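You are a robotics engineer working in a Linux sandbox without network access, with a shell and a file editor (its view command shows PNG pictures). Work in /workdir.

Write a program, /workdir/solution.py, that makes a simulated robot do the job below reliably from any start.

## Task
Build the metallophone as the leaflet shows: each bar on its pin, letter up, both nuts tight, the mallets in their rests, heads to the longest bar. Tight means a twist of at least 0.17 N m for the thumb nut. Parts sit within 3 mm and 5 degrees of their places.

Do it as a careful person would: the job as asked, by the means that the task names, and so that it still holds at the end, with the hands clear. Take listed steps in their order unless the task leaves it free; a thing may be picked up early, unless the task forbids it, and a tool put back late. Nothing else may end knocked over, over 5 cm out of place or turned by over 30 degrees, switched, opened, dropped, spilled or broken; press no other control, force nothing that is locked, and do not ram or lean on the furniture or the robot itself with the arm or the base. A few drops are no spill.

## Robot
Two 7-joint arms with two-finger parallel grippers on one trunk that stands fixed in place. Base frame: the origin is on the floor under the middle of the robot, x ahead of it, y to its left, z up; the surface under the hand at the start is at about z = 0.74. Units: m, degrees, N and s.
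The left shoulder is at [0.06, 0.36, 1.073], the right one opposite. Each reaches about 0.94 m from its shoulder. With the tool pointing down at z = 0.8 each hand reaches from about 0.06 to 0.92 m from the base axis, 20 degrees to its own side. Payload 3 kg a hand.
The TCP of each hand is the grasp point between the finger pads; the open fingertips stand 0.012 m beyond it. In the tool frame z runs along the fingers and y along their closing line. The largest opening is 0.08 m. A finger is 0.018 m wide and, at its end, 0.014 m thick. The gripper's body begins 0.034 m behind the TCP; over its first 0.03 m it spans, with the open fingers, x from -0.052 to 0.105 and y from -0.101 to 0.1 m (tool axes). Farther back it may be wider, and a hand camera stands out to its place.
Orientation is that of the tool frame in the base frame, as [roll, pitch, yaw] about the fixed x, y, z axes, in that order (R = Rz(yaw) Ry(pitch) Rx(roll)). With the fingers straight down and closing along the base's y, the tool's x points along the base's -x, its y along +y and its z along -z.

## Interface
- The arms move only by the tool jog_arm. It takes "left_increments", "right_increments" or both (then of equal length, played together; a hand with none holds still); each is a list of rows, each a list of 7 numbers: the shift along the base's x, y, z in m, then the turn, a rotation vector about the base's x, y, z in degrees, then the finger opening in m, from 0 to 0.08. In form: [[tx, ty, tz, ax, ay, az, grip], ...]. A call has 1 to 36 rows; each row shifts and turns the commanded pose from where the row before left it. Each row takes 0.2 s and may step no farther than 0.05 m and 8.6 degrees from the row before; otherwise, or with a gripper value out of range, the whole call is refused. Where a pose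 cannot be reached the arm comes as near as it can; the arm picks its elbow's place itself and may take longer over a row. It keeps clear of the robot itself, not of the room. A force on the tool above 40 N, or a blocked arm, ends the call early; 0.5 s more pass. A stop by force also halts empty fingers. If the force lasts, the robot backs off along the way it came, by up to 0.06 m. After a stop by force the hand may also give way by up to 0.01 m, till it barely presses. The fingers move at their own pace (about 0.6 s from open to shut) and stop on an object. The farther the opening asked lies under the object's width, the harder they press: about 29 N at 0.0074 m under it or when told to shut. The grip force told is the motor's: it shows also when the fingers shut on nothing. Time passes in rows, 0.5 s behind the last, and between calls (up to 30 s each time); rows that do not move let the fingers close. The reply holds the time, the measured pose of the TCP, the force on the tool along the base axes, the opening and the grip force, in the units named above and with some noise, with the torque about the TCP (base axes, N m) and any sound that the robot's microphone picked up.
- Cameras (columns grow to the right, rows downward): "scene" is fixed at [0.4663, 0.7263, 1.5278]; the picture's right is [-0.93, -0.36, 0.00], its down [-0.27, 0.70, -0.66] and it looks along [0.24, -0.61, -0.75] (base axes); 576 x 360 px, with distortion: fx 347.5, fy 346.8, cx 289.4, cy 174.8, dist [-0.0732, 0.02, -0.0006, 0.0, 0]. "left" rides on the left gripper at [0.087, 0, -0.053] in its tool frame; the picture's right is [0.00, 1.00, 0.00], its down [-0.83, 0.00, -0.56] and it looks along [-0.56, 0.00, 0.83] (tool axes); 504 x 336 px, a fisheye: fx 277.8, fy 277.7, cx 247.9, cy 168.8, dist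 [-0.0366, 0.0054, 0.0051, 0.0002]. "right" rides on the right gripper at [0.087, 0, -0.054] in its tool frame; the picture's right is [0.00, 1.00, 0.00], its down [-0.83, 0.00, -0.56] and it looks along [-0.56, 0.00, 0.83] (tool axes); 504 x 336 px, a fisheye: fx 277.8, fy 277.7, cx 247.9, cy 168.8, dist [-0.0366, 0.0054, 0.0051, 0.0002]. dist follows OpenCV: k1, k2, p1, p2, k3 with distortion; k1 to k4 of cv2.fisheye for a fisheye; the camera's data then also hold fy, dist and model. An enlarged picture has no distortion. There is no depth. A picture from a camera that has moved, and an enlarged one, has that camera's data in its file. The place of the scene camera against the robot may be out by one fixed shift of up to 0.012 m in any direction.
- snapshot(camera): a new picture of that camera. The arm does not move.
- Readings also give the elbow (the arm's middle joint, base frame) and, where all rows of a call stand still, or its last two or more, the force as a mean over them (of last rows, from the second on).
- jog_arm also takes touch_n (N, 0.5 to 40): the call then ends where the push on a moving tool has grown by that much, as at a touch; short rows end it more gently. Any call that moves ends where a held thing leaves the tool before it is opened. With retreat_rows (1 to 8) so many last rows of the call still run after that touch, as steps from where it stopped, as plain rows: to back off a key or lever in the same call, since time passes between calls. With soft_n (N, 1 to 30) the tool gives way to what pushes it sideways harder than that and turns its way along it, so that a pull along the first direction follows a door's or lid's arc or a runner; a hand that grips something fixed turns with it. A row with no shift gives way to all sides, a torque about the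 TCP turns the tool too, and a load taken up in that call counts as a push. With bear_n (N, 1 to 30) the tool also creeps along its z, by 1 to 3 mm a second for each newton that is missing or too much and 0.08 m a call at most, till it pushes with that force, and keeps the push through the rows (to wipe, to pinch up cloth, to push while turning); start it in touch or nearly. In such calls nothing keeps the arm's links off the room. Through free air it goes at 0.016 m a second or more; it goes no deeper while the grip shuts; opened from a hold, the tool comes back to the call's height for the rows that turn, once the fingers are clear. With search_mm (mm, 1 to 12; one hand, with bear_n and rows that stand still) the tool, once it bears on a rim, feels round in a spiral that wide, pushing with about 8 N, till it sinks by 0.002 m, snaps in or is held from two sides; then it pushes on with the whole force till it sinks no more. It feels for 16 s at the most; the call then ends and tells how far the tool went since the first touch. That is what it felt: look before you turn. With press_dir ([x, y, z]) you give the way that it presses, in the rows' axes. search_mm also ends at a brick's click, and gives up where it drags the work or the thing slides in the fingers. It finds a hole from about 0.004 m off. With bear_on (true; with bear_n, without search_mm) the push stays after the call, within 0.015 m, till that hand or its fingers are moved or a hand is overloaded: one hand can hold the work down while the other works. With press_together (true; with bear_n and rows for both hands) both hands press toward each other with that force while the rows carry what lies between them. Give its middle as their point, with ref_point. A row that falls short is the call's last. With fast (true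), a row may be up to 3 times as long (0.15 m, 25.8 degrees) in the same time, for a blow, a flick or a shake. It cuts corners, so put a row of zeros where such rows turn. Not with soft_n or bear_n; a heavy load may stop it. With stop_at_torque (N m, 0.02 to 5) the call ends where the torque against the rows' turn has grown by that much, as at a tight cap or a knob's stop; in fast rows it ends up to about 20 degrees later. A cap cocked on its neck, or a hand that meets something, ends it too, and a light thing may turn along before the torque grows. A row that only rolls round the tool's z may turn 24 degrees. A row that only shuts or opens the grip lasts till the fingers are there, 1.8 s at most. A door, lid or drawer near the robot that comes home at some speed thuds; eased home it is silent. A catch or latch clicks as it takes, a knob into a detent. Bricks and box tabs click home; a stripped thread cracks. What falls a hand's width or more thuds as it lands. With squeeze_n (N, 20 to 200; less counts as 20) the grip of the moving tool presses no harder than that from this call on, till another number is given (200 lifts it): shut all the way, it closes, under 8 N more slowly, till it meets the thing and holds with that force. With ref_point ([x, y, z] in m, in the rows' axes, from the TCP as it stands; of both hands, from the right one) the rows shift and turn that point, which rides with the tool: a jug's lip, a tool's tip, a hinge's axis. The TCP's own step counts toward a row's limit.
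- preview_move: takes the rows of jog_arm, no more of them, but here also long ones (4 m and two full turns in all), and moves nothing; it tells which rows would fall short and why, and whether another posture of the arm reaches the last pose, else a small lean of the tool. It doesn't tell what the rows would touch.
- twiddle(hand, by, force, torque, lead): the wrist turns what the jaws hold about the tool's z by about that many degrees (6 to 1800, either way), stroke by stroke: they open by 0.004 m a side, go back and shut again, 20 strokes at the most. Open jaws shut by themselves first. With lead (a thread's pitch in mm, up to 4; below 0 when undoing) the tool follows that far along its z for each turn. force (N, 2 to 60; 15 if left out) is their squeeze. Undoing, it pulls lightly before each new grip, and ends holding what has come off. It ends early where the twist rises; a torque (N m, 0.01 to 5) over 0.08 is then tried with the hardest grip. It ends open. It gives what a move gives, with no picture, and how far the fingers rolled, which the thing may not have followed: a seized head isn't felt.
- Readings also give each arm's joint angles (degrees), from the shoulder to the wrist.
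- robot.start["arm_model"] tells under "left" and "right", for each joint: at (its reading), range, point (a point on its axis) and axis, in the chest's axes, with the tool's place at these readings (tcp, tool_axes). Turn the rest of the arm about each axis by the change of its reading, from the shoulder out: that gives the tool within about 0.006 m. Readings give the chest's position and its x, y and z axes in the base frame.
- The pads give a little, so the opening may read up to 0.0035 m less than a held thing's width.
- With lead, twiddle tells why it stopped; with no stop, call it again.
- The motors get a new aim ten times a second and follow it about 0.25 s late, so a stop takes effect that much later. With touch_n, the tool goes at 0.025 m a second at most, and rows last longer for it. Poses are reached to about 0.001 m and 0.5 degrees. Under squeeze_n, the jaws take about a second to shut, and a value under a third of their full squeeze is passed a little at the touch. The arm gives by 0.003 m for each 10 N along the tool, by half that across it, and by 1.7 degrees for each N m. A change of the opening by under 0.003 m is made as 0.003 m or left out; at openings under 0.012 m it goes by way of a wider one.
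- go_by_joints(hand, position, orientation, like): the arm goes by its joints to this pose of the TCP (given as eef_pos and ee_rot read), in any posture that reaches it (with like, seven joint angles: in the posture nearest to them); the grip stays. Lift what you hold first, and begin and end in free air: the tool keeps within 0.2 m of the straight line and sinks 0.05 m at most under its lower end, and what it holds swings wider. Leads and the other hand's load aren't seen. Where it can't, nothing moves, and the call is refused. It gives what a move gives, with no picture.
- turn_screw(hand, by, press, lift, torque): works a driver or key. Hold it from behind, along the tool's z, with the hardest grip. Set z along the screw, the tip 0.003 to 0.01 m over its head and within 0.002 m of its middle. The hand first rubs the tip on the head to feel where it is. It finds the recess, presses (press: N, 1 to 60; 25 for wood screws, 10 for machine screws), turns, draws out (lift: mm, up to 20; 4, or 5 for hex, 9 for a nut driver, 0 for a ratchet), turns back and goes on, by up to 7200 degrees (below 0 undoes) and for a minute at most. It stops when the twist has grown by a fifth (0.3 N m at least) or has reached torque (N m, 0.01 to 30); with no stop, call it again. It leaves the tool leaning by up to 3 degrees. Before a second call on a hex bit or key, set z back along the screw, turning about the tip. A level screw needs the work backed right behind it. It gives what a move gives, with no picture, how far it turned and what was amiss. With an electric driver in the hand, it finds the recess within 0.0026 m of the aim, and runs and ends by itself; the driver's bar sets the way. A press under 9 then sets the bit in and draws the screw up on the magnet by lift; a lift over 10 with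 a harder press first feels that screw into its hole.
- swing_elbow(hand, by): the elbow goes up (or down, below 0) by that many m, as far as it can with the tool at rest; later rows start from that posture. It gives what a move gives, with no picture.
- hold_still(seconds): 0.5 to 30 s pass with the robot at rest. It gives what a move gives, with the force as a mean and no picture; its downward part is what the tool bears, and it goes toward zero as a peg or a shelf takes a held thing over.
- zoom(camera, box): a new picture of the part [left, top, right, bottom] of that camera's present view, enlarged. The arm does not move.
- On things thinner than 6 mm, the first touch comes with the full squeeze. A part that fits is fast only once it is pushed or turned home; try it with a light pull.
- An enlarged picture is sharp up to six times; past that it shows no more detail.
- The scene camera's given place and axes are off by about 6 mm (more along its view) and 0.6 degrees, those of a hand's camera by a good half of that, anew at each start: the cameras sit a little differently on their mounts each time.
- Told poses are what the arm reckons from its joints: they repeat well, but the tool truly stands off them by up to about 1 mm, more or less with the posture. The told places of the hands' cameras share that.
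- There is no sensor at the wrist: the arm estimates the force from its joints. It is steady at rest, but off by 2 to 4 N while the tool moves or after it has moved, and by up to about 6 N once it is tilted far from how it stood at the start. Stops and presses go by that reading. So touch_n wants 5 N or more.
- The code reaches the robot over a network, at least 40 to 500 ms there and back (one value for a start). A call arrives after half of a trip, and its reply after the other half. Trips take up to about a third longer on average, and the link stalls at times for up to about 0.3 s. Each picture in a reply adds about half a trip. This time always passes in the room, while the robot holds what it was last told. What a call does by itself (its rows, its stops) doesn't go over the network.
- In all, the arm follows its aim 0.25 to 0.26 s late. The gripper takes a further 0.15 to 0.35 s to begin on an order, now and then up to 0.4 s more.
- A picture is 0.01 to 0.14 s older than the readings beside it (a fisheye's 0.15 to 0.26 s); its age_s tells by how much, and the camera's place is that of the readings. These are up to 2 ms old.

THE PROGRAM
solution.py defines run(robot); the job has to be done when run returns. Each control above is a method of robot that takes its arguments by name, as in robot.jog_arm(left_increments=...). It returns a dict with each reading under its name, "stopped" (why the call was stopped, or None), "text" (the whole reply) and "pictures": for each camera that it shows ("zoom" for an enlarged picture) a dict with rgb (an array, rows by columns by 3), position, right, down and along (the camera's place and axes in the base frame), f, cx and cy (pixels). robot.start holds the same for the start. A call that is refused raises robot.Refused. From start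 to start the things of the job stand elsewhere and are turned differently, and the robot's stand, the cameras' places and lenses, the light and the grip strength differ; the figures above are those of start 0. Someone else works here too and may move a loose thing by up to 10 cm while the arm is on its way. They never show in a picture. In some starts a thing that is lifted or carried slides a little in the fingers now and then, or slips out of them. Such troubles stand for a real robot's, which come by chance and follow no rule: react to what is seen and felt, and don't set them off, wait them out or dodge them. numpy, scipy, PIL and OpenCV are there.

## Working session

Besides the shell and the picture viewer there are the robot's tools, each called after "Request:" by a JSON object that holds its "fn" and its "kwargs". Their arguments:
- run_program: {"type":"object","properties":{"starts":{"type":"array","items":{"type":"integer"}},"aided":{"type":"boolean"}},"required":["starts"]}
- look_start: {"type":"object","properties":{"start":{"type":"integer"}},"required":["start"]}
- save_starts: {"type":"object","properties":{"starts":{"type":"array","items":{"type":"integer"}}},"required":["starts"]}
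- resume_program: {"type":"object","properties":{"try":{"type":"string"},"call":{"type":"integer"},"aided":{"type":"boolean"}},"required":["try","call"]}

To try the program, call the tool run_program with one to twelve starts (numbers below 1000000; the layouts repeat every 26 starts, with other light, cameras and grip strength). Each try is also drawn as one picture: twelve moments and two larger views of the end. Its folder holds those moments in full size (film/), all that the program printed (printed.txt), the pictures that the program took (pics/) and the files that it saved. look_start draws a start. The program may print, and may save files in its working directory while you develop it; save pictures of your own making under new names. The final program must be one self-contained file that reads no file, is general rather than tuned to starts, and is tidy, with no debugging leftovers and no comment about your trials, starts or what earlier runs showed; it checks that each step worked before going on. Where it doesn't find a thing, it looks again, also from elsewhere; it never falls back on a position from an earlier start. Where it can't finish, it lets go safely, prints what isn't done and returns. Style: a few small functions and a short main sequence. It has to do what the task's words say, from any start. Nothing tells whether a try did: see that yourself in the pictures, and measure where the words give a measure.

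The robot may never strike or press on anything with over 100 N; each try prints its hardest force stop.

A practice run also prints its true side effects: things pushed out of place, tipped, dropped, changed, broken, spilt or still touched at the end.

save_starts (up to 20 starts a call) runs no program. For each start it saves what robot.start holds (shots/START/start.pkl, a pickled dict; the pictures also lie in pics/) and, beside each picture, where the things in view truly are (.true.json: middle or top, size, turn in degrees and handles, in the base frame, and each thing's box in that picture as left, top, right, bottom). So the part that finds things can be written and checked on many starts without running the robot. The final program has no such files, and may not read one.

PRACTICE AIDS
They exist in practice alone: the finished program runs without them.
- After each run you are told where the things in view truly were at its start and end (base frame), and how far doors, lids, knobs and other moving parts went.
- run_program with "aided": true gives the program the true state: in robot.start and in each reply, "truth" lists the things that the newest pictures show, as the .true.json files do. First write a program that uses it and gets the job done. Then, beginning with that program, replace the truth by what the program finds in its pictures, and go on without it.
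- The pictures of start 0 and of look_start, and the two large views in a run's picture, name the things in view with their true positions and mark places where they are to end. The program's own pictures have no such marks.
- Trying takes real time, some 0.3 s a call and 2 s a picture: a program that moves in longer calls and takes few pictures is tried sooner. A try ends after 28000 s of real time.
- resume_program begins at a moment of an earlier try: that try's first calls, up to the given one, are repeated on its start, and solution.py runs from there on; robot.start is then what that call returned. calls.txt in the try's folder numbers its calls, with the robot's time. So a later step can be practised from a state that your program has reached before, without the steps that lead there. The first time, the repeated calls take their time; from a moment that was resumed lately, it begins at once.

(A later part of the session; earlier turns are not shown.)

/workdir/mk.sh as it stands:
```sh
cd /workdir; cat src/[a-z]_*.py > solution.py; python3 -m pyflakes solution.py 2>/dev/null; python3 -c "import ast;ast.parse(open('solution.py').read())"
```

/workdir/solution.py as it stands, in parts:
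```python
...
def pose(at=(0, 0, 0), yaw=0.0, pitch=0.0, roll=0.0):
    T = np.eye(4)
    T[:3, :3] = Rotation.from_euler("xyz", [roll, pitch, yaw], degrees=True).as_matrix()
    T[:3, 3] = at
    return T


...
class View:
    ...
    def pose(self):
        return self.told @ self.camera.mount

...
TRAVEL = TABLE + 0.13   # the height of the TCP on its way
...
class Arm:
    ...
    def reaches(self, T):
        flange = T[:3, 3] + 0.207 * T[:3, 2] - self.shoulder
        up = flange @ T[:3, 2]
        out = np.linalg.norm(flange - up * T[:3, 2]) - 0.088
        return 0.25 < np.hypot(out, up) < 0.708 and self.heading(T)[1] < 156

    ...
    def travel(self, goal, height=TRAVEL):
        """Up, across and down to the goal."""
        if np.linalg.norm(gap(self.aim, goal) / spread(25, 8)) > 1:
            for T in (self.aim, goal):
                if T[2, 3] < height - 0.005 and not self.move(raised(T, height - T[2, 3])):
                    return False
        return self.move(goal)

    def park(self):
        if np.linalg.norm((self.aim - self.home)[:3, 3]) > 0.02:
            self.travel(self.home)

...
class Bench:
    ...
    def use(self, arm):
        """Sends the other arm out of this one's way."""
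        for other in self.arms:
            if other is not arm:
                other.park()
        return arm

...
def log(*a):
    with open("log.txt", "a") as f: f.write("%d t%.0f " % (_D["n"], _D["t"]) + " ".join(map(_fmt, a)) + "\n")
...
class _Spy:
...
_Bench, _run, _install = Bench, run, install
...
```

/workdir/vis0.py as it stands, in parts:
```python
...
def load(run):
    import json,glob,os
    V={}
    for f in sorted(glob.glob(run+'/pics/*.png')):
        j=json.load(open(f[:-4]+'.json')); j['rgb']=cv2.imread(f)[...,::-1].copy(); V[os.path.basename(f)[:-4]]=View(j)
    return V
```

```bash
cd /workdir && cat src/g_job.py src/z_dev.py
```

```text
# ---------------------------------------------------------------- choosing a grasp

PLAY = 0.0055   # how much wider than a part the fingers come down, and open to let go
LONG = ("rail", "strip")    # these go over both studs
THREAD = 0.0058  # how far over its seat a nut's thread takes


def crowding(T, opening, boxes):
    """How many points of a hand at T lie inside the boxes."""
    points = []
    for box, half in hand_boxes(T, opening):
        grid = np.meshgrid(*[np.linspace(-h, h, 2 + int(h / 0.004)) for h in half[:2]], [-half[2], 0.003 - half[2], 0])
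        points.append(apply(box, np.stack(grid, -1).reshape(-1, 3)))
    points = np.vstack(points)
    return sum(np.all(np.abs(apply(inv(box), points)) < half, 1).sum() for box, half in boxes
               if np.linalg.norm(box[:3, 3] - T[:3, 3]) < np.linalg.norm(half) + 0.15)


def lowest_release(part, T, boxes):
    """How far over T the hand has to stay for its fingers to clear the boxes, shut and open."""
    for drop in np.linspace(0.013, 0, 27):
        if any(crowding(raised(T, drop - 0.001), part.width + more, boxes) for more in (0, PLAY)):
            break
    return drop


def grasps(part):
    """Ways to hold the part, as (cost, the hand's pose in the part's axes)."""
    line = pose_mm(0, WALL_Y, yaw=WALL_YAW) if part.kind == "frame" else np.eye(4)
    turns, leans = (part.turns, (0,)) if part.kind == "nut" else ((0, 180), (0, 12, 22, 30, -12, -22))
    for (i, x), (j, tips), turn, lean in product(enumerate(part.holds), enumerate(part.tips), turns, leans):
        z = tips + 12 * np.cos(np.radians(lean)) + 7 * abs(np.sin(np.radians(lean)))
        cost = 14 * i + x ** 2 / 60 + 50 * j + max(lean, -1.5 * lean) + 60 * (part.kind == "bar" and turn != 0)
        yield cost, line @ pose_mm(x, 0, z, yaw=turn, pitch=-lean)


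def choose(bench, part, goals, failed=()):
    """The best (arm, grasp, goal) among the goals (cost, pose); hand poses that have failed come last."""
    here, options = settled(part.pose), []
    for arm, (cost, grasp) in product(bench.arms, grasps(part)):
        start = here @ grasp
        if arm.reaches(start) and arm.reaches(raised(start, 0.06)):
            cost += 100 * sum(np.linalg.norm(gap(start, T) / spread(8, 20)) < 1 for T in failed)
            cost += 30 * abs(start[1, 1]) * (part.kind == "nut")        # along a tray there is more room than across it
            for extra, goal in goals:
                if arm.reaches(goal @ grasp):
                    (a, wrist_a), (b, wrist_b) = arm.heading(start), arm.heading(goal @ grasp)
                    options.append((cost + extra + abs(a - b) / 20 + max(wrist_a, wrist_b) / 50, arm, grasp, goal))
    if not options:
        raise Unfinished(f"the {part.name} is out of reach")
    floor = np.clip(here[2, 3] - 0.004 * (part.kind == "mallet"), TABLE - 0.002, TABLE + 0.0055)
    boxes = bench.solids(but=part) + bench.surroundings + [(pose((0.8, 0, floor - 0.5)), np.array([1, 1, 0.5]))]
    best = (np.inf,)
    for cost, arm, grasp, goal in sorted(options, key=lambda option: option[0]):
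        if cost >= best[0]:
            break
        hits = crowding(here @ grasp, part.width + PLAY, boxes) + crowding(raised(goal @ grasp, 0.0125), part.width, boxes)
        best = min(best, (cost + 150 * np.log1p(hits), arm, grasp, goal), key=lambda option: option[0])
    log("choose", part.name, round(best[0]), best[1].side, best[2], best[3])  #dev
    return best[1:]


# ---------------------------------------------------------------- handling a part

def focus(part, T, hand):
    """Where to look closely: at the part, between the fingers and the camera."""
    return T[:3, 3] if part.kind == "nut" else apply(hand, (0.04, 0, hand[:3, 2] @ (T - hand)[:3, 3]))


def pick(bench, arm, part, grasp):
    """Looks at the part while coming down and grips it; gives its pose in the hand."""
    views = [view for x in part.sights for view in look_at(bench, arm, apply(part.pose, (x * MM, 0, 0)), size=0.08)]
    bench.use(arm)
    for height, arm.opening, reaches in ((0.07, WIDE, (6, 20)), (0.028, part.width + 0.03, (2, 6))):
        hand = settled(part.pose) @ grasp
        arm.travel(raised(hand, height))
        latest = arm.look(focus(part, part.pose, hand), 0.12)
        views += latest
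        if not (measure(bench, part, views, reaches)
                and support(part.model, part.pose, latest, bench.solids(but=part)) > part.sure - 0.1):
            raise Mishap("it isn't where it was", part)
    hand = settled(part.pose) @ grasp
    arm.grip(part.width + PLAY)
    arm.feel(hand, 0.005)
    if arm.at[2, 3] > hand[2, 3] + 0.001:
        log("blocked", (gap(hand, arm.at) / spread(1, 1)).round(1), arm.force)  #dev
        if (inv(settled(part.pose)) @ arm.at)[2, 3] > (part.tips[-1] + 14) * MM:
            raise Mishap("the fingers met something", part)
        arm.move(raised(hand, arm.at[2, 3] + 0.001 - hand[2, 3]))
    arm.grip(0)
    log("gripped", arm.width, inv(arm.at) @ part.pose, (gap(hand, arm.at) / spread(1, 1)).round(1), arm.force)  #dev
    check_grip(arm, part)
    held, planned = inv(arm.at) @ part.pose, inv(grasp)
    return pose((held - planned)[:3, 3] * (1, 0, 1)) @ planned


def check_grip(arm, part):
    if abs(arm.width - part.width) > 0.004:
        raise Mishap("it isn't in the fingers", part)


def check_hold(bench, arm, part, held):
    """Looks at the held part; gives its pose in the hand and the pictures."""
    check_grip(arm, part)
    part.pose = arm.at @ held
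    views = arm.look(focus(part, part.pose, arm.at), 0.12)
    if not measure(bench, part, views, (2, 6, 14), HELD):
        raise Mishap("it has moved in the fingers", part)
    log("held", inv(arm.at) @ part.pose)  #dev
    return inv(arm.at) @ part.pose, views


def anchor(bench, part, views):
    """The frame's pose as far as this part goes: bars go by the pin rail, and nuts by their stud."""
    if not see_frame(bench, views):
        raise Mishap("the frame isn't where it was", bench.frame)
    frame, rail = bench.frame.pose, bench.rail
    if part.kind == "bar" and measure(bench, rail, views, (1.4,), [spread((1, 1, 0.1), (0.03, 0.03, 0.1))]):
        return rail.pose @ inv(rail.seat)
    if part.kind == "nut":
        return find_stud(bench, part, views) @ inv(part.seat)
    return frame


def miss(part, goal):
    """How far off, sideways, the part would come down where it matters."""
    xs = {"rail": (-STUD_X, STUD_X), "strip": (-STUD_X, STUD_X), "mallet": (-50, 85), "nut": (0,)}.get(part.kind, (0, 35))
    points = np.outer(xs, (MM, 0, 0))
    return np.linalg.norm((apply(part.pose, points) - apply(goal, points))[:, :2], axis=1).max()


def carry(arm, part, goal):
    arm.move(raised(arm.aim, 0.02), 0.01)
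    check_grip(arm, part)
    arm.travel(goal)


def line_up(bench, arm, part, held, place):
    """Brings the held part over its seat by eye; gives its pose in the hand and the seat's pose."""
    for attempt in range(5):
        held, views = check_hold(bench, arm, part, held)
        goal = anchor(bench, part, views) @ place
        log("align", round(miss(part, goal) * 1000, 2), (gap(goal, part.pose) / spread(1, 1)).round(2))  #dev
        if attempt and miss(part, goal) < (0.6 + 0.15 * attempt) * MM:
            break
        if attempt:
            arm.move(raised(arm.aim, 0.006))
        arm.move(raised(goal @ inv(held), part.hover))
    return held, goal


def insert(bench, arm, part, held, place):
    """Lowers the held part onto its seat, or as near over it as the fingers can go."""
    for attempt in range(4):
        held, goal = line_up(bench, arm, part, held, place)
        hand = goal @ inv(held)
        drop = THREAD if part.kind == "nut" else lowest_release(part, hand, bench.solids(but=part))
        if part.kind in LONG:
            arm.stir(raised(hand, 0.07 - place[2, 3]), (2 + 0.7 * attempt) * MM)
        if part.kind not in LONG or arm.at[2, 3] < hand[2, 3] + 0.073 - place[2, 3]:
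            arm.feel(raised(hand, drop))
        after, _ = check_hold(bench, arm, part, held)
        log("lowered", round(drop * 1000, 1), (gap(goal, part.pose) / spread(1, 1)).round(2), arm.force)  #dev
        if part.pose[2, 3] < goal[2, 3] + drop + 0.003 and tilt_of(inv(held) @ after) < 3:
            return
        held = after
        arm.move(raised(hand, part.hover + 0.012), 0.005)
    raise Mishap("it won't go onto its seat", part)


def set_down(arm, part, hand):
    """Lowers the held part till it stands, with the hand at about this pose."""
    arm.travel(raised(hand, 0.02))
    arm.feel(hand)
    let_go(arm, part)


def let_go(arm, part):
    arm.grip(part.width + PLAY)
    arm.move(raised(arm.aim, 0.035), 0.01)


def in_place(bench, part):
    """Whether the part lies on its seat; if so it goes with the frame from now on."""
    seat = bench.frame.pose @ part.seat
    part.pose = min((part.pose @ pose(yaw=turn) for turn in part.turns), key=lambda T: np.linalg.norm(gap(seat, T)[3:]))
    off = np.abs(gap(seat, part.pose) / spread(1, 1))
    log("offset", part.name, (gap(seat, part.pose) / spread(1, 1)).round(2))  #dev
    angle = max(off[3:5] if part.kind == "nut" else off[4:])
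    aside, above = {"mallet": (1.8, 3), "nut": (5, 8)}.get(part.kind, (4, 3))    # pins and studs leave less play than that
    part.seated = np.hypot(*off[:2]) < aside and off[2] < above and angle < 4
    return part.seated


def recover(bench, arm, part, origin, mishap):
    """Puts back what the hand still holds, and looks for what has gone astray."""
    log("MISHAP", part.name, mishap)  #dev
    if arm.opening == 0 and arm.width > 0.003:
        part.pose = origin[0]
        arm.move(raised(arm.aim, 0.02), 0.01)
        set_down(arm, part, origin[1])
    else:
        arm.move(raised(arm.aim, 0.04), 0.01)
    if mishap.lost:
        locate(bench, arm, mishap.lost)


# ---------------------------------------------------------------- the job

def bring_frame_near(bench):
    """Sets the frame between the trays, studs to the back, where both hands reach it."""
    frame = bench.frame
    if frame.pose is None:
        locate(bench, bench.arms[0], frame)
    ys = np.array([p.pose[1, 3] for p in bench.bars if p.pose is not None])
    goal = pose((0.68, (ys[ys > frame.pose[1, 3]].min() + ys[ys < frame.pose[1, 3]].max()) / 2, TABLE), -90)
    for _ in range(5):
        if np.linalg.norm(gap(goal, frame.pose) / spread(12, 4)) < 1:
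            return
        arm, grasp, _ = choose(bench, frame, [(0, goal)])
        origin = frame.pose, frame.pose @ grasp
        try:
            hand = goal @ inv(pick(bench, arm, frame, grasp))
            arm.move(raised(arm.aim, 0.032), 0.01)
            check_grip(arm, frame)
            arm.move(raised(hand, 0.032), 0.02)
            check_grip(arm, frame)
            arm.move(hand, 0.004, touch_n=16)
            let_go(arm, frame)
            frame.pose = goal
            inspect(bench, arm, frame)
        except Mishap as mishap:
            recover(bench, arm, frame, origin, mishap)


def install(bench, part):
    """Brings a part onto its seat, by way of its rest where it has to change hands."""
    failed = []
    for _ in range(10):
        if part.pose is None:
            locate(bench, bench.arms[0], part)
        frame = bench.frame.pose
        places = [(0, part.seat)] + [(45, part.rest)] * int(np.linalg.norm((frame @ part.rest - part.pose)[:2, 3]) > 0.03)
        arm, grasp, goal = choose(bench, part, [(cost, frame @ T @ pose(yaw=turn)) for cost, T in places for turn in part.turns], failed)
        place, origin = inv(frame) @ goal, (part.pose, settled(part.pose) @ grasp)
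        try:
            held = pick(bench, arm, part, grasp)
            origin = part.pose, arm.at
            if np.allclose(place[:3, 3], part.seat[:3, 3]):
                carry(arm, part, raised(goal @ inv(held), part.hover + (0.04 if part.kind in LONG else 0.014)))
                insert(bench, arm, part, held, place)
                if part.kind == "nut":
                    arm.twiddle(900)
                let_go(arm, part)
            else:
                carry(arm, part, raised(goal @ inv(held), 0.03))
                set_down(arm, part, goal @ inv(check_hold(bench, arm, part, held)[0]))
            part.pose = bench.frame.pose @ place
            inspect(bench, arm, part)
            if in_place(bench, part):
                return
        except Mishap as mishap:
            failed.append(origin[1])
            recover(bench, arm, part, origin, mishap)
    raise Unfinished(f"the {part.name} isn't in its place")


def stands_twist(arm):
    """Turns the nut on by small steps in the hardest grip, till the mean of the readings shows it tight."""
    arm.grip(0)
    twists = [0.0] * 4
    while len(twists) < 24 and np.mean(twists[-4:]) < TWIST:
        arm.jog([arm.aim @ pose(yaw=-2)])
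        twists.append(arm.twist)
    log("twists", twists[4:], arm.width)  #dev
    return np.mean(twists[-4:]) >= TWIST


def tighten(bench, nut):
    """Runs a nut that is on its thread down onto the strip."""
    for _ in range(5):
        arm = min(bench.arms, key=lambda a: np.linalg.norm(a.shoulder - nut.pose[:3, 3]))
        bench.use(arm).opening = nut.width + 2 * PLAY
        hand = pose((*nut.pose[:2, 3], (bench.frame.pose @ nut.seat)[2, 3] + 0.018), arm.easy_yaw(nut.pose) + 20)
        arm.travel(raised(hand, 0.02))
        arm.feel(hand)
        if not arm.twiddle(1080):
            arm.move(raised(hand, -0.002))
            arm.twiddle(900)
        arm.move(raised(hand, -0.002))
        tight = stands_twist(arm)
        let_go(arm, nut)
        inspect(bench, arm, nut)
        if not in_place(bench, nut):
            install(bench, nut)
        elif tight and gap(bench.frame.pose @ nut.seat, nut.pose)[2] < 0.002:
            return
    raise Unfinished("a thumb nut isn't tight")


def fit_all(bench, parts):
    """Installs the parts in their order, and looks them over again, as one may have upset another."""
    for _ in range(3):
        for part in parts:
            if not part.seated:
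                install(bench, part)
        for part in parts[:-1]:
            inspect(bench, bench.arms[0], part)
            in_place(bench, part)
        if all(part.seated for part in parts):
            return
    raise Unfinished("parts keep coming out of place")


def clear_hands(bench):
    for arm in bench.arms:
        if arm.opening == 0:
            arm.feel(raised(arm.aim, TABLE + 0.012 - arm.aim[2, 3]))
            arm.grip(arm.width + PLAY)
            arm.move(raised(arm.aim, 0.035), 0.01)
        arm.park()


def run(robot):
    bench = Bench(robot)
    try:
        survey(bench)
        bring_frame_near(bench)
        install(bench, bench.rail)
        fit_all(bench, bench.bars)
        install(bench, bench.strip)
        for nut in bench.nuts:
            install(bench, nut)
            tighten(bench, nut)
        fit_all(bench, bench.mallets)
        print("The metallophone is built.")
    except (Unfinished, robot.Refused) as reason:
        print(f"Not done: {reason}. Not in place:", ", ".join(part.name for part in bench.parts if not part.seated) or "nothing")
    clear_hands(bench)


import os, pickle, time
_D = dict(t=0, n=0, k=0, truth=[], t0=time.time())
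def _fmt(a):
    if isinstance(a, np.ndarray) and a.shape == (4, 4):
        e = Rotation.from_matrix(a[:3, :3]).as_euler("xyz", degrees=True)
        return "[%.1f %.1f %.1f|%.1f %.1f %.1f]" % (*(a[:3, 3] * 1000), *e)
    if isinstance(a, np.ndarray): return "(" + " ".join("%g" % round(float(v), 2) for v in a.ravel()) + ")"
    if isinstance(a, list): return "[" + " ".join(map(_fmt, a)) + "]"
    return str(a)
def log(*a):
    with open("log.txt", "a") as f: f.write("%d t%.0f " % (_D["n"], _D["t"]) + " ".join(map(_fmt, a)) + "\n")
def dbg_err(part, T):
    c = apply(T, (0, 0, dict(bar=3, frame=44.5, rail=16.5, strip=5, nut=6.5, mallet=0)[part.kind] * MM))
    near = [t for t in _D["truth"] if part.kind in t["name"] and "tray" not in t["name"] and (part.kind != "bar" or part.name.split()[0] in t["name"])]
    if not near: return ""
    t = min(near, key=lambda t: np.linalg.norm(c - t["centre"]))
    return "err " + _fmt(((c - t["centre"]) * 1000).round(1)) + " tilt %s" % t.get("tilt")
def dbg_fit(part, views, T, guess, sure, hiders):
    _D["k"] += 1
    log("  fit#%d" % _D["k"], part.name, round(sure, 2), T, "d", (gap(guess, T) / spread(1, 1)).round(1), dbg_err(part, T))
    ims = []
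    for v in views[-2:]:
        im = np.ascontiguousarray(v.lens["rgb"][..., ::-1]).copy()
        pl, out, off, cl, px = find_edges(v, part.model, T, 0.0015, hiders)
        for p, o, c, x in zip(v.pixels(pl), off, cl, px):
            cv2.circle(im, tuple(int(q) for q in np.round(p * 16)), 12, (0, 255, 0) if abs(o) < 2.5e-4 + .6 * x and c > .3 else (255, 0, 255), -1, cv2.LINE_AA, 4)
        ims.append(cv2.copyMakeBorder(im, 0, max(0, 504 - im.shape[0]), 0, max(0, 504 - im.shape[1]), 0)[:504, :504])
    cv2.imwrite("fit%03d.jpg" % _D["k"], np.hstack(ims))
    if _D["truth"]:
        pickle.dump(dict(name=part.name, T=T, guess=guess, hiders=hiders, truth=_D["truth"], views=[({**v.lens, "rgb": cv2.imencode(".png", v.lens["rgb"])[1]}, v.camera.mount, v.camera.cast, v.hand) for v in views]), open("fit%03d.pkl" % _D["k"], "wb"))
class _Spy:
    def __init__(s, r): s.r = r; s.start = r.start; s.Refused = r.Refused
    def __getattr__(s, name):
        def call(**k):
            out = getattr(s.r, name)(**k); _D["n"] += 1; _D["t"] = out.get("time_s", _D["t"])
            if name == "snapshot" and out.get("truth"): _D["truth"] = out["truth"]
            if out.get("stopped"): log("STOP", name, out["stopped"][:90 if "as much as was asked" in out["stopped"] else 300])
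            rest = [l for l in out.get("text", "").split("\n") if not l.startswith(("chest", "left_", "right_", "time_s", "left joints", "right joints", "stopped", "truth")) and l.strip()]
            if rest and name not in ("snapshot", "zoom"): log("TEXT", name, " / ".join(rest)[:500])
            return out
        return call
def dbg_checkpoint(bench, **more):
    state = dict(n=_D["n"], k=_D["k"], more=more, surroundings=bench.surroundings, parts=[(p.pose, p.seated) for p in [bench.frame] + bench.parts],
                 arms=[{**{k: v for k, v in vars(a).items() if k not in ("robot", "camera")}, "cam": vars(a.camera)} for a in bench.arms])
    pickle.dump(state, open("ck%d.pkl" % _D["n"], "wb")); log("CHECKPOINT", _D["n"])
def dbg_restore(robot, path):
    import types
    state = pickle.load(open(path, "rb"))
    bench = _Bench(types.SimpleNamespace(start=pickle.load(open("/workdir/shots/0/start.pkl", "rb"))))
    for a, d in zip(bench.arms, state["arms"]):
        vars(a.camera).update(d.pop("cam")); vars(a).update(d); a.robot = _Spy(robot)
    for p, (p.pose, p.seated) in zip([bench.frame] + bench.parts, state["parts"]): pass
    bench.surroundings = state["surroundings"]; _D.update(n=state["n"], k=state["k"], more=state["more"])
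    return bench
_Bench, _run, _install = Bench, run, install
def install(bench, part):
    if part.seated and "RESUME" in globals(): return
    log("=====", part.name); dbg_checkpoint(bench); _install(bench, part)
_tighten = tighten
def tighten(bench, nut):
    if "RESUME" in globals() and any(p.seated for p in bench.parts[bench.parts.index(nut) + 1:]): return
    _tighten(bench, nut)
_fit_all = fit_all
def fit_all(bench, parts):
    if "RESUME" in globals() and all(p.seated for p in parts): return
    _fit_all(bench, parts)
def run(robot):
    global Bench, survey, bring_frame_near
    if "RESUME" in globals():
        Bench = lambda r: dbg_restore(r, RESUME); survey = bring_frame_near = lambda b: None
    else: Bench = lambda r: _Bench(_Spy(r))
    _run(robot); log("END real", round(time.time() - _D["t0"]))
```

```bash
cd /workdir && ls runs | tail -12 && cat res.sh summ.sh ed.py refit.py show.py stats.py && sh summ.sh 025
```

```text
017_start19
018_start19
019_start19
020_start19
021_start19
022_start19
023_start19
024_start19
025_start0
025_start13
025_start17
025_start5
# usage: sh res.sh run ck  -> solution.py that resumes from that checkpoint
cd /workdir; sh mk.sh; echo "RESUME='$(ls -d /workdir/runs/$1_*)/ck$2.pkl'" >> solution.py; [ -n "$3" ] && cat $3 >> solution.py; true
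# usage: sh summ.sh RUN  -> the notable lines of each log
for d in /workdir/runs/$1_*; do echo "## $(basename $d) $(tail -1 $d/log.txt | cut -c1-60) | $(tail -1 $d/printed.txt | cut -c1-100)"; grep -E "MISHAP|left the tool|sound|thud|crack|click|above 40|blocked arm|fell short|falls short" $d/log.txt | cut -c1-150 | head -${2:-12}; done
def sub(f,a,b):
    f='/workdir/src/'+f; s=open(f).read(); assert s.count(a)==1,(f,a,s.count(a)); open(f,'w').write(s.replace(a,b))
from dev import *
import dev
def load_fit(run,k):
    d=pickle.load(open(glob.glob(f'/workdir/runs/{run}_*')[0]+'/fit%03d.pkl'%k,'rb')); V=[]
    for lens,mount,cast,hand in d['views']:
        c=Camera(); c.mount,c.cast=mount,cast
        V.append(View({**lens,'rgb':cv2.imdecode(lens['rgb'],1)},c,hand))
    d['views']=V; d['part']=[p for p in list_parts()+[Part('frame',draw_frame(),14,(22,),(0,))] if p.name==d['name']][0]
    return d
def overlay(v,model,T,hiders=(),gain=1.0):
    im=np.clip(v.lens['rgb'][...,::-1]*gain,0,255).astype(np.uint8).copy()
    pl,out,off,cl,px=find_edges(v,model,T,0.0015,hiders)
    for p,o,c,x in zip(v.pixels(pl),off,cl,px):
        cv2.circle(im,tuple(int(q) for q in np.round(p*16)),10,(0,255,0) if abs(o)<2.5e-4+.6*x and c>.3 else (255,0,255) if c>.3 else (0,200,255),-1,cv2.LINE_AA,4)
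    return cv2.copyMakeBorder(im,0,max(0,504-im.shape[0]),0,max(0,504-im.shape[1]),0)[:504,:504]
def sheet(ims,n=3):
    ims=list(ims)
    while len(ims)%n and len(ims)>n: ims.append(ims[0]*0)
    cv2.imwrite('/workdir/tmp/m.png',np.vstack([np.hstack(ims[i:i+n]) for i in range(0,len(ims),n)]))
if __name__=='__main__':
    d=load_fit(sys.argv[1],int(sys.argv[2])); print([round(support(d['part'].model,d['T'],[v],d['hiders']),2) for v in d['views']])
    sheet(overlay(v,d['part'].model,d['T'],d['hiders'],1.3) for v in d['views'][-6:])
import sys,glob,cv2,numpy as np
d=glob.glob(f'/workdir/runs/{sys.argv[1]}_*')[0]; ims=[]
for k in sys.argv[2:]:
    im=cv2.imread(f'{d}/fit{int(k.rstrip("wz")):03d}.jpg')
    im=im[:,-504:] if k.endswith('z') else im[:,:504] if k.endswith('w') else im
    cv2.putText(im:=im.copy(),k,(4,495),0,0.7,(255,255,0),2); ims+= [im[:,i:i+504] for i in range(0,im.shape[1],504)]
while len(ims)%3 and len(ims)>3: ims.append(ims[0]*0)
cv2.imwrite('/workdir/tmp/m.png',np.vstack([np.hstack(ims[i:i+3]) for i in range(0,len(ims),3)]))
import re,sys,glob,numpy as np,collections
for d in sorted(sum((glob.glob(f'runs/{r}_*') for r in sys.argv[1:]),[])):
    side=None; H=collections.defaultdict(list); E=collections.defaultdict(list); print('##',d)
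    for l in open(d+'/log.txt'):
        if ' calibrate ' in l: print('  ',l.split(' calibrate ')[1].split(']')[0]+']')
        m=re.search(r'choose .* (left|right) \[',l)
        if m: side=m[1]
        m=re.search(r' held \[(\S+) (\S+) (\S+)\|(\S+) (\S+) (\S+)\]',l)
        if m: H[side].append((float(m[2]),(float(m[6])+15)%30-15))
        m=re.search(r'fit#\d+ (.*?) (\d\.\d+) .*err \((\S+) (\S+) (\S+)\)',l)
        if m and 'bar' in m[1] and float(m[2])>.5: E[side].append([float(m[i]) for i in (3,4,5)])
    for s in H: print('  ',s,'held y/yaw',np.median(H[s],0).round(2),np.std(H[s],0).round(2),'bar err',np.median(E[s],0).round(1) if E[s] else '',np.std(E[s],0).round(1) if E[s] else '')
## 025_start0 909 t1862 END real 1085 | Not done: the keeper strip isn't in its place. Not in place: keeper strip, thumb nut, thumb nut, mal
## 025_start13 1293 t1946 END real 1348 | Not done: the purple bar isn't in its place. Not in place: purple bar, white bar, keeper strip, thum
381 t668 MISHAP teal bar it won't go onto its seat
499 t821 MISHAP teal bar it won't go onto its seat
618 t976 MISHAP teal bar it won't go onto its seat
802 t1243 MISHAP purple bar it won't go onto its seat
921 t1398 MISHAP purple bar it won't go onto its seat
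1040 t1555 MISHAP purple bar it won't go onto its seat
1159 t1710 MISHAP purple bar it won't go onto its seat
1180 t1749 MISHAP purple bar the fingers met something
1197 t1779 MISHAP purple bar the fingers met something
1213 t1802 MISHAP purple bar the fingers met something
1280 t1920 MISHAP purple bar it isn't where it was
1288 t1931 MISHAP purple bar it isn't where it was
## 025_start17 820 t1714 END real 1034 | The metallophone is built.
274 t528 STOP jog_arm stopped in row 5 (left hand): the held thing left the tool; the commanded pose is now the measured one
274 t528 MISHAP teal bar it isn't in the fingers
767 t1627 MISHAP mallet it won't go onto its seat
## 025_start5 716 t1245 END real 823 | Not done: a thumb nut isn't tight. Not in place: thumb nut, mallet, mallet
302 t506 MISHAP blue bar the fingers met something
318 t519 MISHAP blue bar the fingers met something
333 t532 MISHAP blue bar the fingers met something
380 t599 MISHAP purple bar the fingers met something
```

```bash
cd /workdir && ls runs/025_start13 | grep -v fit | head -30; head -c 1500 runs/025_start13/calls.txt; grep -n -E "STOP|TEXT" runs/025_start13/log.txt | cut -c1-330 | head -20; grep -n -E "STOP|TEXT" runs/025_start5/log.txt | cut -c1-330 | head -20
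```

```text
calls.txt
ck150.pkl
ck180.pkl
ck211.pkl
ck241.pkl
ck272.pkl
ck658.pkl
ck693.pkl
ck77.pkl
film
film.png
log.txt
pics
printed.txt
solution.py
1 2.2 s jog_arm
2 3.2 s jog_arm
3 6.2 s jog_arm
4 6.5 s snapshot
5 9.3 s jog_arm
6 9.6 s snapshot
7 12.3 s jog_arm
8 12.5 s snapshot
9 17.4 s jog_arm
10 18.4 s jog_arm
11 21.2 s jog_arm
12 21.5 s snapshot
13 24.4 s jog_arm
14 24.6 s snapshot
15 43.0 s jog_arm
16 49.4 s jog_arm
17 50.6 s jog_arm
18 50.8 s snapshot
19 51.2 s zoom
20 52.5 s jog_arm
21 56.8 s jog_arm
22 58.0 s jog_arm
23 58.2 s snapshot
24 58.7 s zoom
25 60.0 s jog_arm
26 65.0 s jog_arm
27 66.1 s jog_arm
28 66.4 s snapshot
29 66.7 s zoom
30 68.0 s jog_arm
31 72.0 s jog_arm
32 73.1 s jog_arm
33 73.4 s snapshot
34 73.8 s zoom
35 77.6 s jog_arm
36 82.2 s jog_arm
37 85.8 s jog_arm
38 86.9 s jog_arm
39 87.2 s snapshot
40 87.6 s zoom
41 88.9 s jog_arm
42 93.3 s jog_arm
43 94.5 s jog_arm
44 94.8 s snapshot
45 95.2 s zoom
46 96.4 s jog_arm
47 101.4 s jog_arm
48 102.6 s jog_arm
49 102.9 s snapshot
50 103.2 s zoom
51 104.6 s jog_arm
52 108.6 s jog_arm
53 109.7 s jog_arm
54 110.0 s snapshot
55 110.3 s zoom
56 141.6 s jog_arm
57 146.0 s jog_arm
58 147.4 s jog_arm
59 147.7 s snapshot
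60 148.0 s zoom
61 151.1 s jog_arm
62 152.3 s jog_arm
63 153.8 s jog_arm
64 154.1 s snapshot
65 154.5 s zoom
66 157.8 s jog_arm
67 160.3 s jog_arm
68 161.7 s jog_arm
69 163.8 s jog_arm
70 165.9 s jog_arm
71 169.1 s jog_arm
72 170.5 s jog_arm
73 172.4 s jog_arm
74 174.5 s jog_arm
75 175.7 s jog_arm
76 175.9 s snapshot
77 176.3 s zoom
78 183.1 s jog_arm
79 191.0 s jog_arm
80 192.4 s jog_arm
81 192.7 s snapshot
82 193.1 s zoom
83 195.5 s jog_arm
84 166:288 t559 TEXT jog_arm left hand out of reach, approached as far as the arm can: row 12 (row 12: joint 1 at its end (1 is at the shoulder); short by 0.009 m and 0.0 degrees)
167:289 t560 TEXT jog_arm left hand out of reach, approached as far as the arm can: row 1 (row 1: joint 1 at its end (1 is at the shoulder); short by 0.015 m and 0.0 degrees)
173:292 t563 TEXT jog_arm left hand out of reach, approached as far as the arm can: row 1 (row 1: joint 1 at its end (1 is at the shoulder); short by 0.023 m and 1.0 degrees)
179:296 t568 TEXT jog_arm left hand out of reach, approached as far as the arm can: row 1 (row 1: joint 1 at its end (1 is at the shoulder); short by 0.014 m and 0.0 degrees)
185:300 t572 TEXT jog_arm left hand out of reach, approached as far as the arm can: row 1 (row 1: joint 1 at its end (1 is at the shoulder); short by 0.015 m and 0.0 degrees)
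191:304 t577 TEXT jog_arm left hand out of reach, approached as far as the arm can: row 1 (row 1: joint 1 at its end (1 is at the shoulder); short by 0.016 m and 0.0 degrees)
197:308 t581 TEXT jog_arm left hand out of reach, approached as far as the arm can: row 1 (row 1: joint 1 at its end (1 is at the shoulder); short by 0.016 m and 0.0 degrees)
198:309 t584 TEXT jog_arm left hand out of reach, approached as far as the arm can: row 12 (row 12: joint 1 at its end (1 is at the shoulder); short by 0.003 m and 0.0 degrees)
202:312 t587 TEXT jog_arm left hand out of reach, approached as far as the arm can: row 2 (row 2: joint 1 at its end (1 is at the shoulder); short by 0.005 m and 0.0 degrees)
208:315 t590 TEXT jog_arm left hand out of reach, approached as far as the arm can: row 1 (row 1: joint 1 at its end (1 is at the shoulder); short by 0.021 m and 0.0 degrees)
214:319 t595 TEXT jog_arm left hand out of reach, approached as far as the arm can: row 1 (row 1: joint 1 at its end (1 is at the shoulder); short by 0.014 m and 0.0 degrees)
220:323 t600 TEXT jog_arm left hand out of reach, approached as far as the arm can: row 1 (row 1: joint 1 at its end (1 is at the shoulder); short by 0.015 m and 0.0 degrees)
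226:327 t604 TEXT jog_arm left hand out of reach, approached as far as the arm can: row 1 (row 1: joint 1 at its end (1 is at the shoulder); short by 0.015 m and 0.0 degrees)
232:331 t609 TEXT jog_arm left hand out of reach, approached as far as the arm can: row 1 (row 1: joint 1 at its end (1 is at the shoulder); short by 0.016 m and 0.0 degrees)
233:332 t612 TEXT jog_arm left hand out of reach, approached as far as the arm can: row 7 (row 7: joint 1 at its end (1 is at the shoulder); short by 0.003 m and 0.0 degrees)
237:335 t614 TEXT jog_arm left hand out of reach, approached as far as the arm can: row 2 (row 2: joint 1 at its end (1 is at the shoulder); short by 0.003 m and 0.0 degrees)
243:338 t617 TEXT jog_arm left hand out of reach, approached as far as the arm can: row 1 (row 1: joint 1 at its end (1 is at the shoulder); short by 0.023 m and 1.0 degrees)
249:342 t622 TEXT jog_arm left hand out of reach, approached as far as the arm can: row 1 (row 1: joint 1 at its end (1 is at the shoulder); short by 0.015 m and 1.0 degrees)
255:346 t626 TEXT jog_arm left hand out of reach, approached as far as the arm can: row 1 (row 1: joint 1 at its end (1 is at the shoulder); short by 0.016 m and 1.0 degrees)
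261:350 t631 TEXT jog_arm left hand out of reach, approached as far as the arm can: row 1 (row 1: joint 1 at its end (1 is at the shoulder); short by 0.016 m and 1.0 degrees)
63:132 t275 STOP jog_arm stopped in row 10 (right hand): the force on the tool changed by as much as was asked; the
178:292 t498 TEXT jog_arm left hand out of reach, approached as far as the arm can: row 3 (row 3: joint 1 at its end (1 is at the shoulder); short by 0.011 m and 1.0 degrees)
179:293 t499 TEXT jog_arm left hand out of reach, approached as far as the arm can: row 1 (row 1: joint 1 at its end (1 is at the shoulder); short by 0.016 m and 1.0 degrees)
181:297 t502 TEXT jog_arm left hand out of reach, approached as far as the arm can: row 1 (row 1: joint 1 at its end (1 is at the shoulder); short by 0.023 m and 1.0 degrees)
182:298 t503 TEXT jog_arm left hand out of reach, approached as far as the arm can: row 1 (row 1: joint 1 at its end (1 is at the shoulder); short by 0.017 m and 0.0 degrees)
184:302 t506 TEXT jog_arm left hand out of reach, approached as far as the arm can: row 2 (row 2: joint 1 at its end (1 is at the shoulder); short by 0.004 m and 0.0 degrees)
187:303 t507 TEXT jog_arm left hand out of reach, approached as far as the arm can: row 5 (row 5: joint 1 at its end (1 is at the shoulder); short by 0.007 m and 0.0 degrees)
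188:305 t510 TEXT jog_arm left hand out of reach, approached as far as the arm can: row 1 (row 1: joint 1 at its end (1 is at the shoulder); short by 0.005 m and 3.0 degrees)
191:308 t512 TEXT jog_arm left hand out of reach, approached as far as the arm can: row 1 (row 1: joint 1 at its end (1 is at the shoulder); short by 0.009 m and 3.0 degrees)
192:309 t513 TEXT jog_arm left hand out of reach, approached as far as the arm can: row 1 (row 1: joint 1 at its end (1 is at the shoulder); short by 0.018 m and 1.0 degrees)
194:313 t515 TEXT jog_arm left hand out of reach, approached as far as the arm can: row 1 (row 1: joint 1 at its end (1 is at the shoulder); short by 0.018 m and 1.0 degrees)
195:314 t516 TEXT jog_arm left hand out of reach, approached as far as the arm can: row 1 (row 1: joint 1 at its end (1 is at the shoulder); short by 0.017 m and 0.0 degrees)
197:318 t519 TEXT jog_arm left hand out of reach, approached as far as the arm can: row 2 (row 2: joint 1 at its end (1 is at the shoulder); short by 0.003 m and 0.0 degrees)
200:319 t520 TEXT jog_arm left hand out of reach, approached as far as the arm can: row 3 (row 3: joint 1 at its end (1 is at the shoulder); short by 0.006 m and 0.0 degrees)
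201:320 t522 TEXT jog_arm left hand out of reach, approached as far as the arm can: row 1 (row 1: joint 1 at its end (1 is at the shoulder); short by 0.004 m and 2.0 degrees)
204:323 t524 TEXT jog_arm left hand out of reach, approached as far as the arm can: row 1 (row 1: joint 1 at its end (1 is at the shoulder); short by 0.008 m and 3.0 degrees)
205:324 t525 TEXT jog_arm left hand out of reach, approached as far as the arm can: row 1 (row 1: joint 1 at its end (1 is at the shoulder); short by 0.019 m and 1.0 degrees)
207:328 t527 TEXT jog_arm left hand out of reach, approached as far as the arm can: row 1 (row 1: joint 1 at its end (1 is at the shoulder); short by 0.024 m and 2.0 degrees)
208:329 t528 TEXT jog_arm left hand out of reach, approached as far as the arm can: row 1 (row 1: joint 1 at its end (1 is at the shoulder); short by 0.01 m and 0.0 degrees)
210:333 t532 TEXT jog_arm left hand out of reach, approached as far as the arm can: row 6 (row 6: joint 1 at its end (1 is at the shoulder); short by 0.004 m and 0.0 degrees)
```

```bash
cd /workdir && python3 - <<'E'
import pickle,numpy as np
s=pickle.load(open('shots/0/start.pkl','rb'))
print([k for k in s if k not in('pictures',)])
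for j in s['arm_model']['left']['joints'] if 'joints' in s['arm_model']['left'] else [s['arm_model']['left']]: print(j)
print({k:v for k,v in s['arm_model']['left'].items() if k!='joints'})
E
```

```text
['stopped', 'text', 'time_s', 'left_eef_pos', 'left_ee_rot', 'left_contact_force', 'left_torque', 'left_width', 'left_grip_force', 'left_joint angles', 'left_elbow', 'right_eef_pos', 'right_ee_rot', 'right_contact_force', 'right_torque', 'right_width', 'right_grip_force', 'right_joint angles', 'right_elbow', 'chest position', 'chest axes', 'arm_model']
{'at': [16.7, -0.65, 6.61, 123.32, 0.22, 57.41, 23.25], 'range': [[-164.0, 164.0], [-99.0, 99.0], [-164.0, 164.0], [6.0, 174.0], [-164.0, 164.0], [-33.0, 179.0], [-209.0, 119.0]], 'point': [[0.06, 0.36, 0.0], [0.06, 0.36, 0.0], [0.0566, 0.361, 0.316], [0.1323, 0.3284, 0.3169], [0.4701, 0.183, 0.1791], [0.4701, 0.183, 0.1791], [0.5508, 0.1482, 0.072]], 'axis': [[0.0, 0.0, -1.0], [0.2874, 0.9578, 0.0], [0.0109, -0.0033, -0.9999], [0.3958, 0.9184, 0.0013], [-0.7733, 0.3325, 0.5398], [0.3938, 0.9192, -0.002], [0.002, 0.0013, 1.0]], 'slides': [False, False, False, False, False, False, False], 'tcp': [0.5506, 0.1481, -0.028], 'tool_axes': [[-1.0, -0.001, 0.002], [-0.001, 1.0, -0.0013], [-0.002, -0.0013, -1.0]]}
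{'at': [16.7, -0.65, 6.61, 123.32, 0.22, 57.41, 23.25], 'range': [[-164.0, 164.0], [-99.0, 99.0], [-164.0, 164.0], [6.0, 174.0], [-164.0, 164.0], [-33.0, 179.0], [-209.0, 119.0]], 'point': [[0.06, 0.36, 0.0], [0.06, 0.36, 0.0], [0.0566, 0.361, 0.316], [0.1323, 0.3284, 0.3169], [0.4701, 0.183, 0.1791], [0.4701, 0.183, 0.1791], [0.5508, 0.1482, 0.072]], 'axis': [[0.0, 0.0, -1.0], [0.2874, 0.9578, 0.0], [0.0109, -0.0033, -0.9999], [0.3958, 0.9184, 0.0013], [-0.7733, 0.3325, 0.5398], [0.3938, 0.9192, -0.002], [0.002, 0.0013, 1.0]], 'slides': [False, False, False, False, False, False, False], 'tcp': [0.5506, 0.1481, -0.028], 'tool_axes': [[-1.0, -0.001, 0.002], [-0.001, 1.0, -0.0013], [-0.002, -0.0013, -1.0]]}
```

```bash
cd /workdir && cat exp.sh; cat > tmp/exp_drift.py <<'E'

def run(robot):
    bench = _Bench(_Spy(robot))
    rng = np.random.default_rng(1)
    for arm, home in zip(bench.arms, ((0.45, 0.5, 1.02), (0.66, -0.56, 0.98))):
        arm.home = pose(home, 180)
    for arm in bench.arms:
        bench.use(arm)
        for k in range(10):
            T = pose((rng.uniform(0.6, 0.76), arm.sign * rng.uniform(-0.05, 0.35), TRAVEL + 0.03), rng.choice([90, 180, 0, 135]) * arm.sign)
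            if not arm.reaches(T): continue
            arm.travel(T); r = robot.hold_still(seconds=0.5); log(arm.side, T, r[arm.side + "_joint angles"])
            arm.park(); r = robot.hold_still(seconds=0.5); log("   home", r[arm.side + "_joint angles"])
    for arm in bench.arms:
        r = robot.hold_still(seconds=0.5)
        r = arm.robot.go_by_joints(hand=arm.side, position=r[arm.side + "_eef_pos"], orientation=r[arm.side + "_ee_rot"], like=robot.start[arm.side + "_joint angles"])
        log("by joints", r[arm.side + "_joint angles"], r[arm.side + "_eef_pos"], r[arm.side + "_ee_rot"])
E
sh mk.sh; cat tmp/exp_drift.py >> solution.py
```

```text
# usage: sh exp.sh file.py  -> solution.py = src + file (whose run overrides)
cd /workdir; cat src/[a-z]_*.py $1 > solution.py
```

Request:
{"fn": "run_program", "kwargs": {"starts": [13], "aided": true}}

```text
start 13: the program ran to its end; ended at 255 s after 85 calls; force stops 0; side effects: none; picture: runs/026_start13/film.png
truly, at the start (base frame, m): metallophone frame middle [0.753, -0.022, 0.784], turned -87.0 degrees; pin rail middle [0.851, 0.326, 0.77], turned -1.0 degrees; keeper strip middle [0.771, -0.38, 0.759], turned -1.0 degrees; red tone bar middle [0.865, -0.271, 0.757], turned -91.0 degrees; orange tone bar middle [0.673, 0.285, 0.757], turned -90.0 degrees; yellow tone bar middle [0.858, 0.227, 0.757], turned -90.0 degrees; green tone bar middle [0.679, -0.326, 0.757], turned -91.0 degrees; teal tone bar middle [0.858, 0.285, 0.757], turned -90.0 degrees; blue tone bar middle [0.68, -0.268, 0.757], turned -91.0 degrees; purple tone bar middle [0.673, 0.227, 0.757], turned -90.0 degrees; white tone bar middle [0.864, -0.329, 0.757], turned -91.0 degrees; mallet middle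 [0.765, 0.384, 0.758], turned 180.0 degrees; mallet middle [0.77, -0.426, 0.758], turned 179.0 degrees; thumb nut middle [0.605, 0.339, 0.751], turned 98.0 degrees; thumb nut middle [0.613, -0.421, 0.751], turned 179.0 degrees; keeper tray middle [0.771, -0.345, 0.749], turned -91.0 degrees
truly, at the end (base frame, m): metallophone frame middle [0.753, -0.022, 0.784], turned -87.0 degrees; pin rail middle [0.851, 0.326, 0.77], turned -1.0 degrees; keeper strip middle [0.771, -0.38, 0.759], turned -1.0 degrees; red tone bar middle [0.865, -0.271, 0.757], turned -91.0 degrees; orange tone bar middle [0.673, 0.285, 0.757], turned -90.0 degrees; yellow tone bar middle [0.858, 0.227, 0.757], turned -90.0 degrees; green tone bar middle [0.679, -0.326, 0.757], turned -91.0 degrees; teal tone bar middle [0.858, 0.285, 0.757], turned -90.0 degrees; blue tone bar middle [0.68, -0.268, 0.757], turned -91.0 degrees; purple tone bar middle [0.673, 0.227, 0.757], turned -90.0 degrees; white tone bar middle [0.864, -0.329, 0.757], turned -91.0 degrees; mallet middle [0.765, 0.384, 0.758], turned 180.0 degrees; mallet middle [0.77, -0.426, 0.758], turned 179.0 degrees; thumb nut middle [0.605, 0.339, 0.751], turned 98.0 degrees; thumb nut middle [0.613, -0.421, 0.751], turned 179.0 degrees; keeper tray middle [0.771, -0.345, 0.749], turned -91.0 degrees
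```

```bash
cd /workdir && cat runs/026_start13/log.txt | cut -c1-200
```

```text
2 t7 left [681.9 330.2 900.0|0.0 0.0 90.0] [-9.8 25.6 13.3 110.7 -7.9 44.7 -82.0]
3 t12    home [-21.3 -19.5 1.5 147.6 0.7 51.7 -20.3]
4 t19 left [751.8 74.7 900.0|0.0 0.0 90.0] [8.0 48.9 20.8 73.0 -17.6 61.1 -59.3]
5 t25    home [-21.4 -19.5 1.6 147.5 0.9 51.8 -20.6]
6 t30 left [667.7 281.1 900.0|0.0 0.0 180.0] [-6.8 24.2 14.9 113.2 -8.7 43.7 13.0]
7 t35    home [-22.6 -19.4 2.8 147.4 1.3 52.0 -20.8]
8 t42 left [687.9 -39.0 900.0|0.0 0.0 180.0] [17.3 48.0 21.4 74.8 -18.1 60.5 41.0]
9 t48    home [-24.0 -19.4 4.2 147.4 1.8 52.0 -21.3]
10 t54 left [720.6 165.3 900.0|0.0 0.0 135.0] [1.1 36.7 18.2 93.4 -13.7 51.9 -20.5]
11 t60    home [-24.7 -19.4 4.8 147.2 2.2 52.2 -21.6]
12 t66 left [726.1 71.3 900.0|0.0 0.0 180.0] [8.3 43.9 20.0 81.5 -16.1 57.4 31.7]
13 t72    home [-26.2 -19.3 6.3 147.2 2.8 52.2 -22.0]
14 t79 left [672.6 3.6 900.0|0.0 0.0 180.0] [11.1 41.6 24.1 86.9 -19.0 55.5 40.5]
15 t85    home [-27.2 -19.5 7.4 147.4 3.3 52.1 -22.3]
16 t91 left [632.6 54.9 900.0|0.0 0.0 180.0] [4.2 31.7 26.3 104.1 -18.0 48.3 39.2]
17 t97    home [-28.2 -19.6 8.3 147.3 3.7 52.2 -22.7]
18 t103 left [720.1 62.2 900.0|0.0 0.0 180.0] [7.0 44.1 22.7 82.0 -18.4 57.5 33.8]
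19 t110    home [-28.9 -19.6 9.1 147.3 4.0 52.2 -22.9]
20 t115 left [756.9 334.7 900.0|0.0 0.0 180.0] [-11.7 38.0 16.6 90.8 -12.5 53.1 9.1]
21 t120    home [-28.5 -19.5 8.7 147.3 3.8 52.2 -22.7]
22 t125 right [716.0 -166.5 900.0|0.0 0.0 -135.0] [10.4 34.6 7.0 94.9 -4.9 50.8 -25.8]
23 t131    home [-10.8 19.7 -8.2 106.0 3.2 54.4 -20.3]
24 t135 right [625.7 -338.0 900.0|0.0 0.0 -180.0] [3.6 16.9 -1.4 123.7 0.8 39.5 1.7]
25 t139    home [-11.3 19.8 -7.9 105.8 3.4 54.7 -20.5]
26 t146 right [682.6 3.7 900.0|0.0 0.0 -180.0] [26.2 41.2 5.1 83.6 -3.9 55.4 32.5]
27 t152    home [-11.8 19.8 -7.3 105.8 3.1 54.7 -20.3]
28 t160 right [724.3 -195.2 900.0|0.0 0.0 0.0] [-7.1 37.4 25.0 94.3 -18.7 52.4 -155.1]
29 t169    home [-11.4 20.0 -7.7 105.4 3.4 55.0 -20.7]
30 t177 right [746.8 34.2 900.0|0.0 0.0 0.0] [17.3 62.8 26.1 49.1 -24.1 72.4 -142.3]
31 t185    home [-12.5 19.7 -6.5 105.9 3.0 54.5 -20.4]
32 t194 right [673.5 25.1 900.0|0.0 0.0 0.0] [11.6 45.5 27.4 81.2 -22.5 58.9 -136.3]
33 t202    home [-11.7 19.7 -7.4 106.1 3.2 54.2 -20.5]
34 t207 right [702.6 -291.1 900.0|0.0 0.0 -90.0] [-4.8 29.1 12.0 104.8 -8.0 47.1 -78.8]
35 t212    home [-12.1 19.7 -7.0 106.1 3.1 54.3 -20.8]
36 t221 right [641.6 -286.0 900.0|0.0 0.0 0.0] [-16.2 21.5 24.0 119.0 -13.0 42.0 -163.7]
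37 t229    home [-12.6 19.8 -6.4 105.8 2.9 54.6 -20.5]
38 t234 right [681.5 -154.4 900.0|0.0 0.0 -135.0] [11.3 30.0 7.8 103.0 -5.5 47.2 -23.2]
39 t240    home [-11.2 19.9 -8.0 105.7 3.5 54.8 -20.6]
40 t244 right [623.7 -277.9 900.0|0.0 0.0 -135.0] [2.3 17.5 6.0 122.9 -3.1 39.8 -34.2]
41 t248    home [-11.4 19.7 -7.7 106.1 3.3 54.3 -20.6]
42 t252 by joints [-23.3 -19.3 3.6 147.3 1.6 52.1 -21.0] [0.4501 0.5 1.0197] [-179.8 0.0 180.0]
43 t255 by joints [-17.6 19.5 -0.9 106.1 0.5 54.2 -18.8] [0.6599 -0.5596 0.9804] [180.0 0.2 -179.9]
```

```bash
cd /workdir && ls shots shots/0 shots/0/pics; python3 - <<'E'
import cv2,glob,numpy as np
ims=[cv2.imread(glob.glob(f'shots/{s}/pics/*scene.png')[0]) for s in (0,3,5,9,13,17,20,22,25)]
cv2.imwrite('tmp/m.png',np.vstack([np.hstack(ims[i:i+3]) for i in range(0,9,3)]))
E
```

```text
shots:
0
1
10
11
12
13
14
15
16
17
18
19
2
20
21
22
23
24
25
3
4
5
6
7
8
9

shots/0:
pics
start.pkl

shots/0/pics:
000_left.json
000_left.png
000_left.true.json
000_right.json
000_right.png
000_right.true.json
000_scene.json
000_scene.png
000_scene.true.json
```

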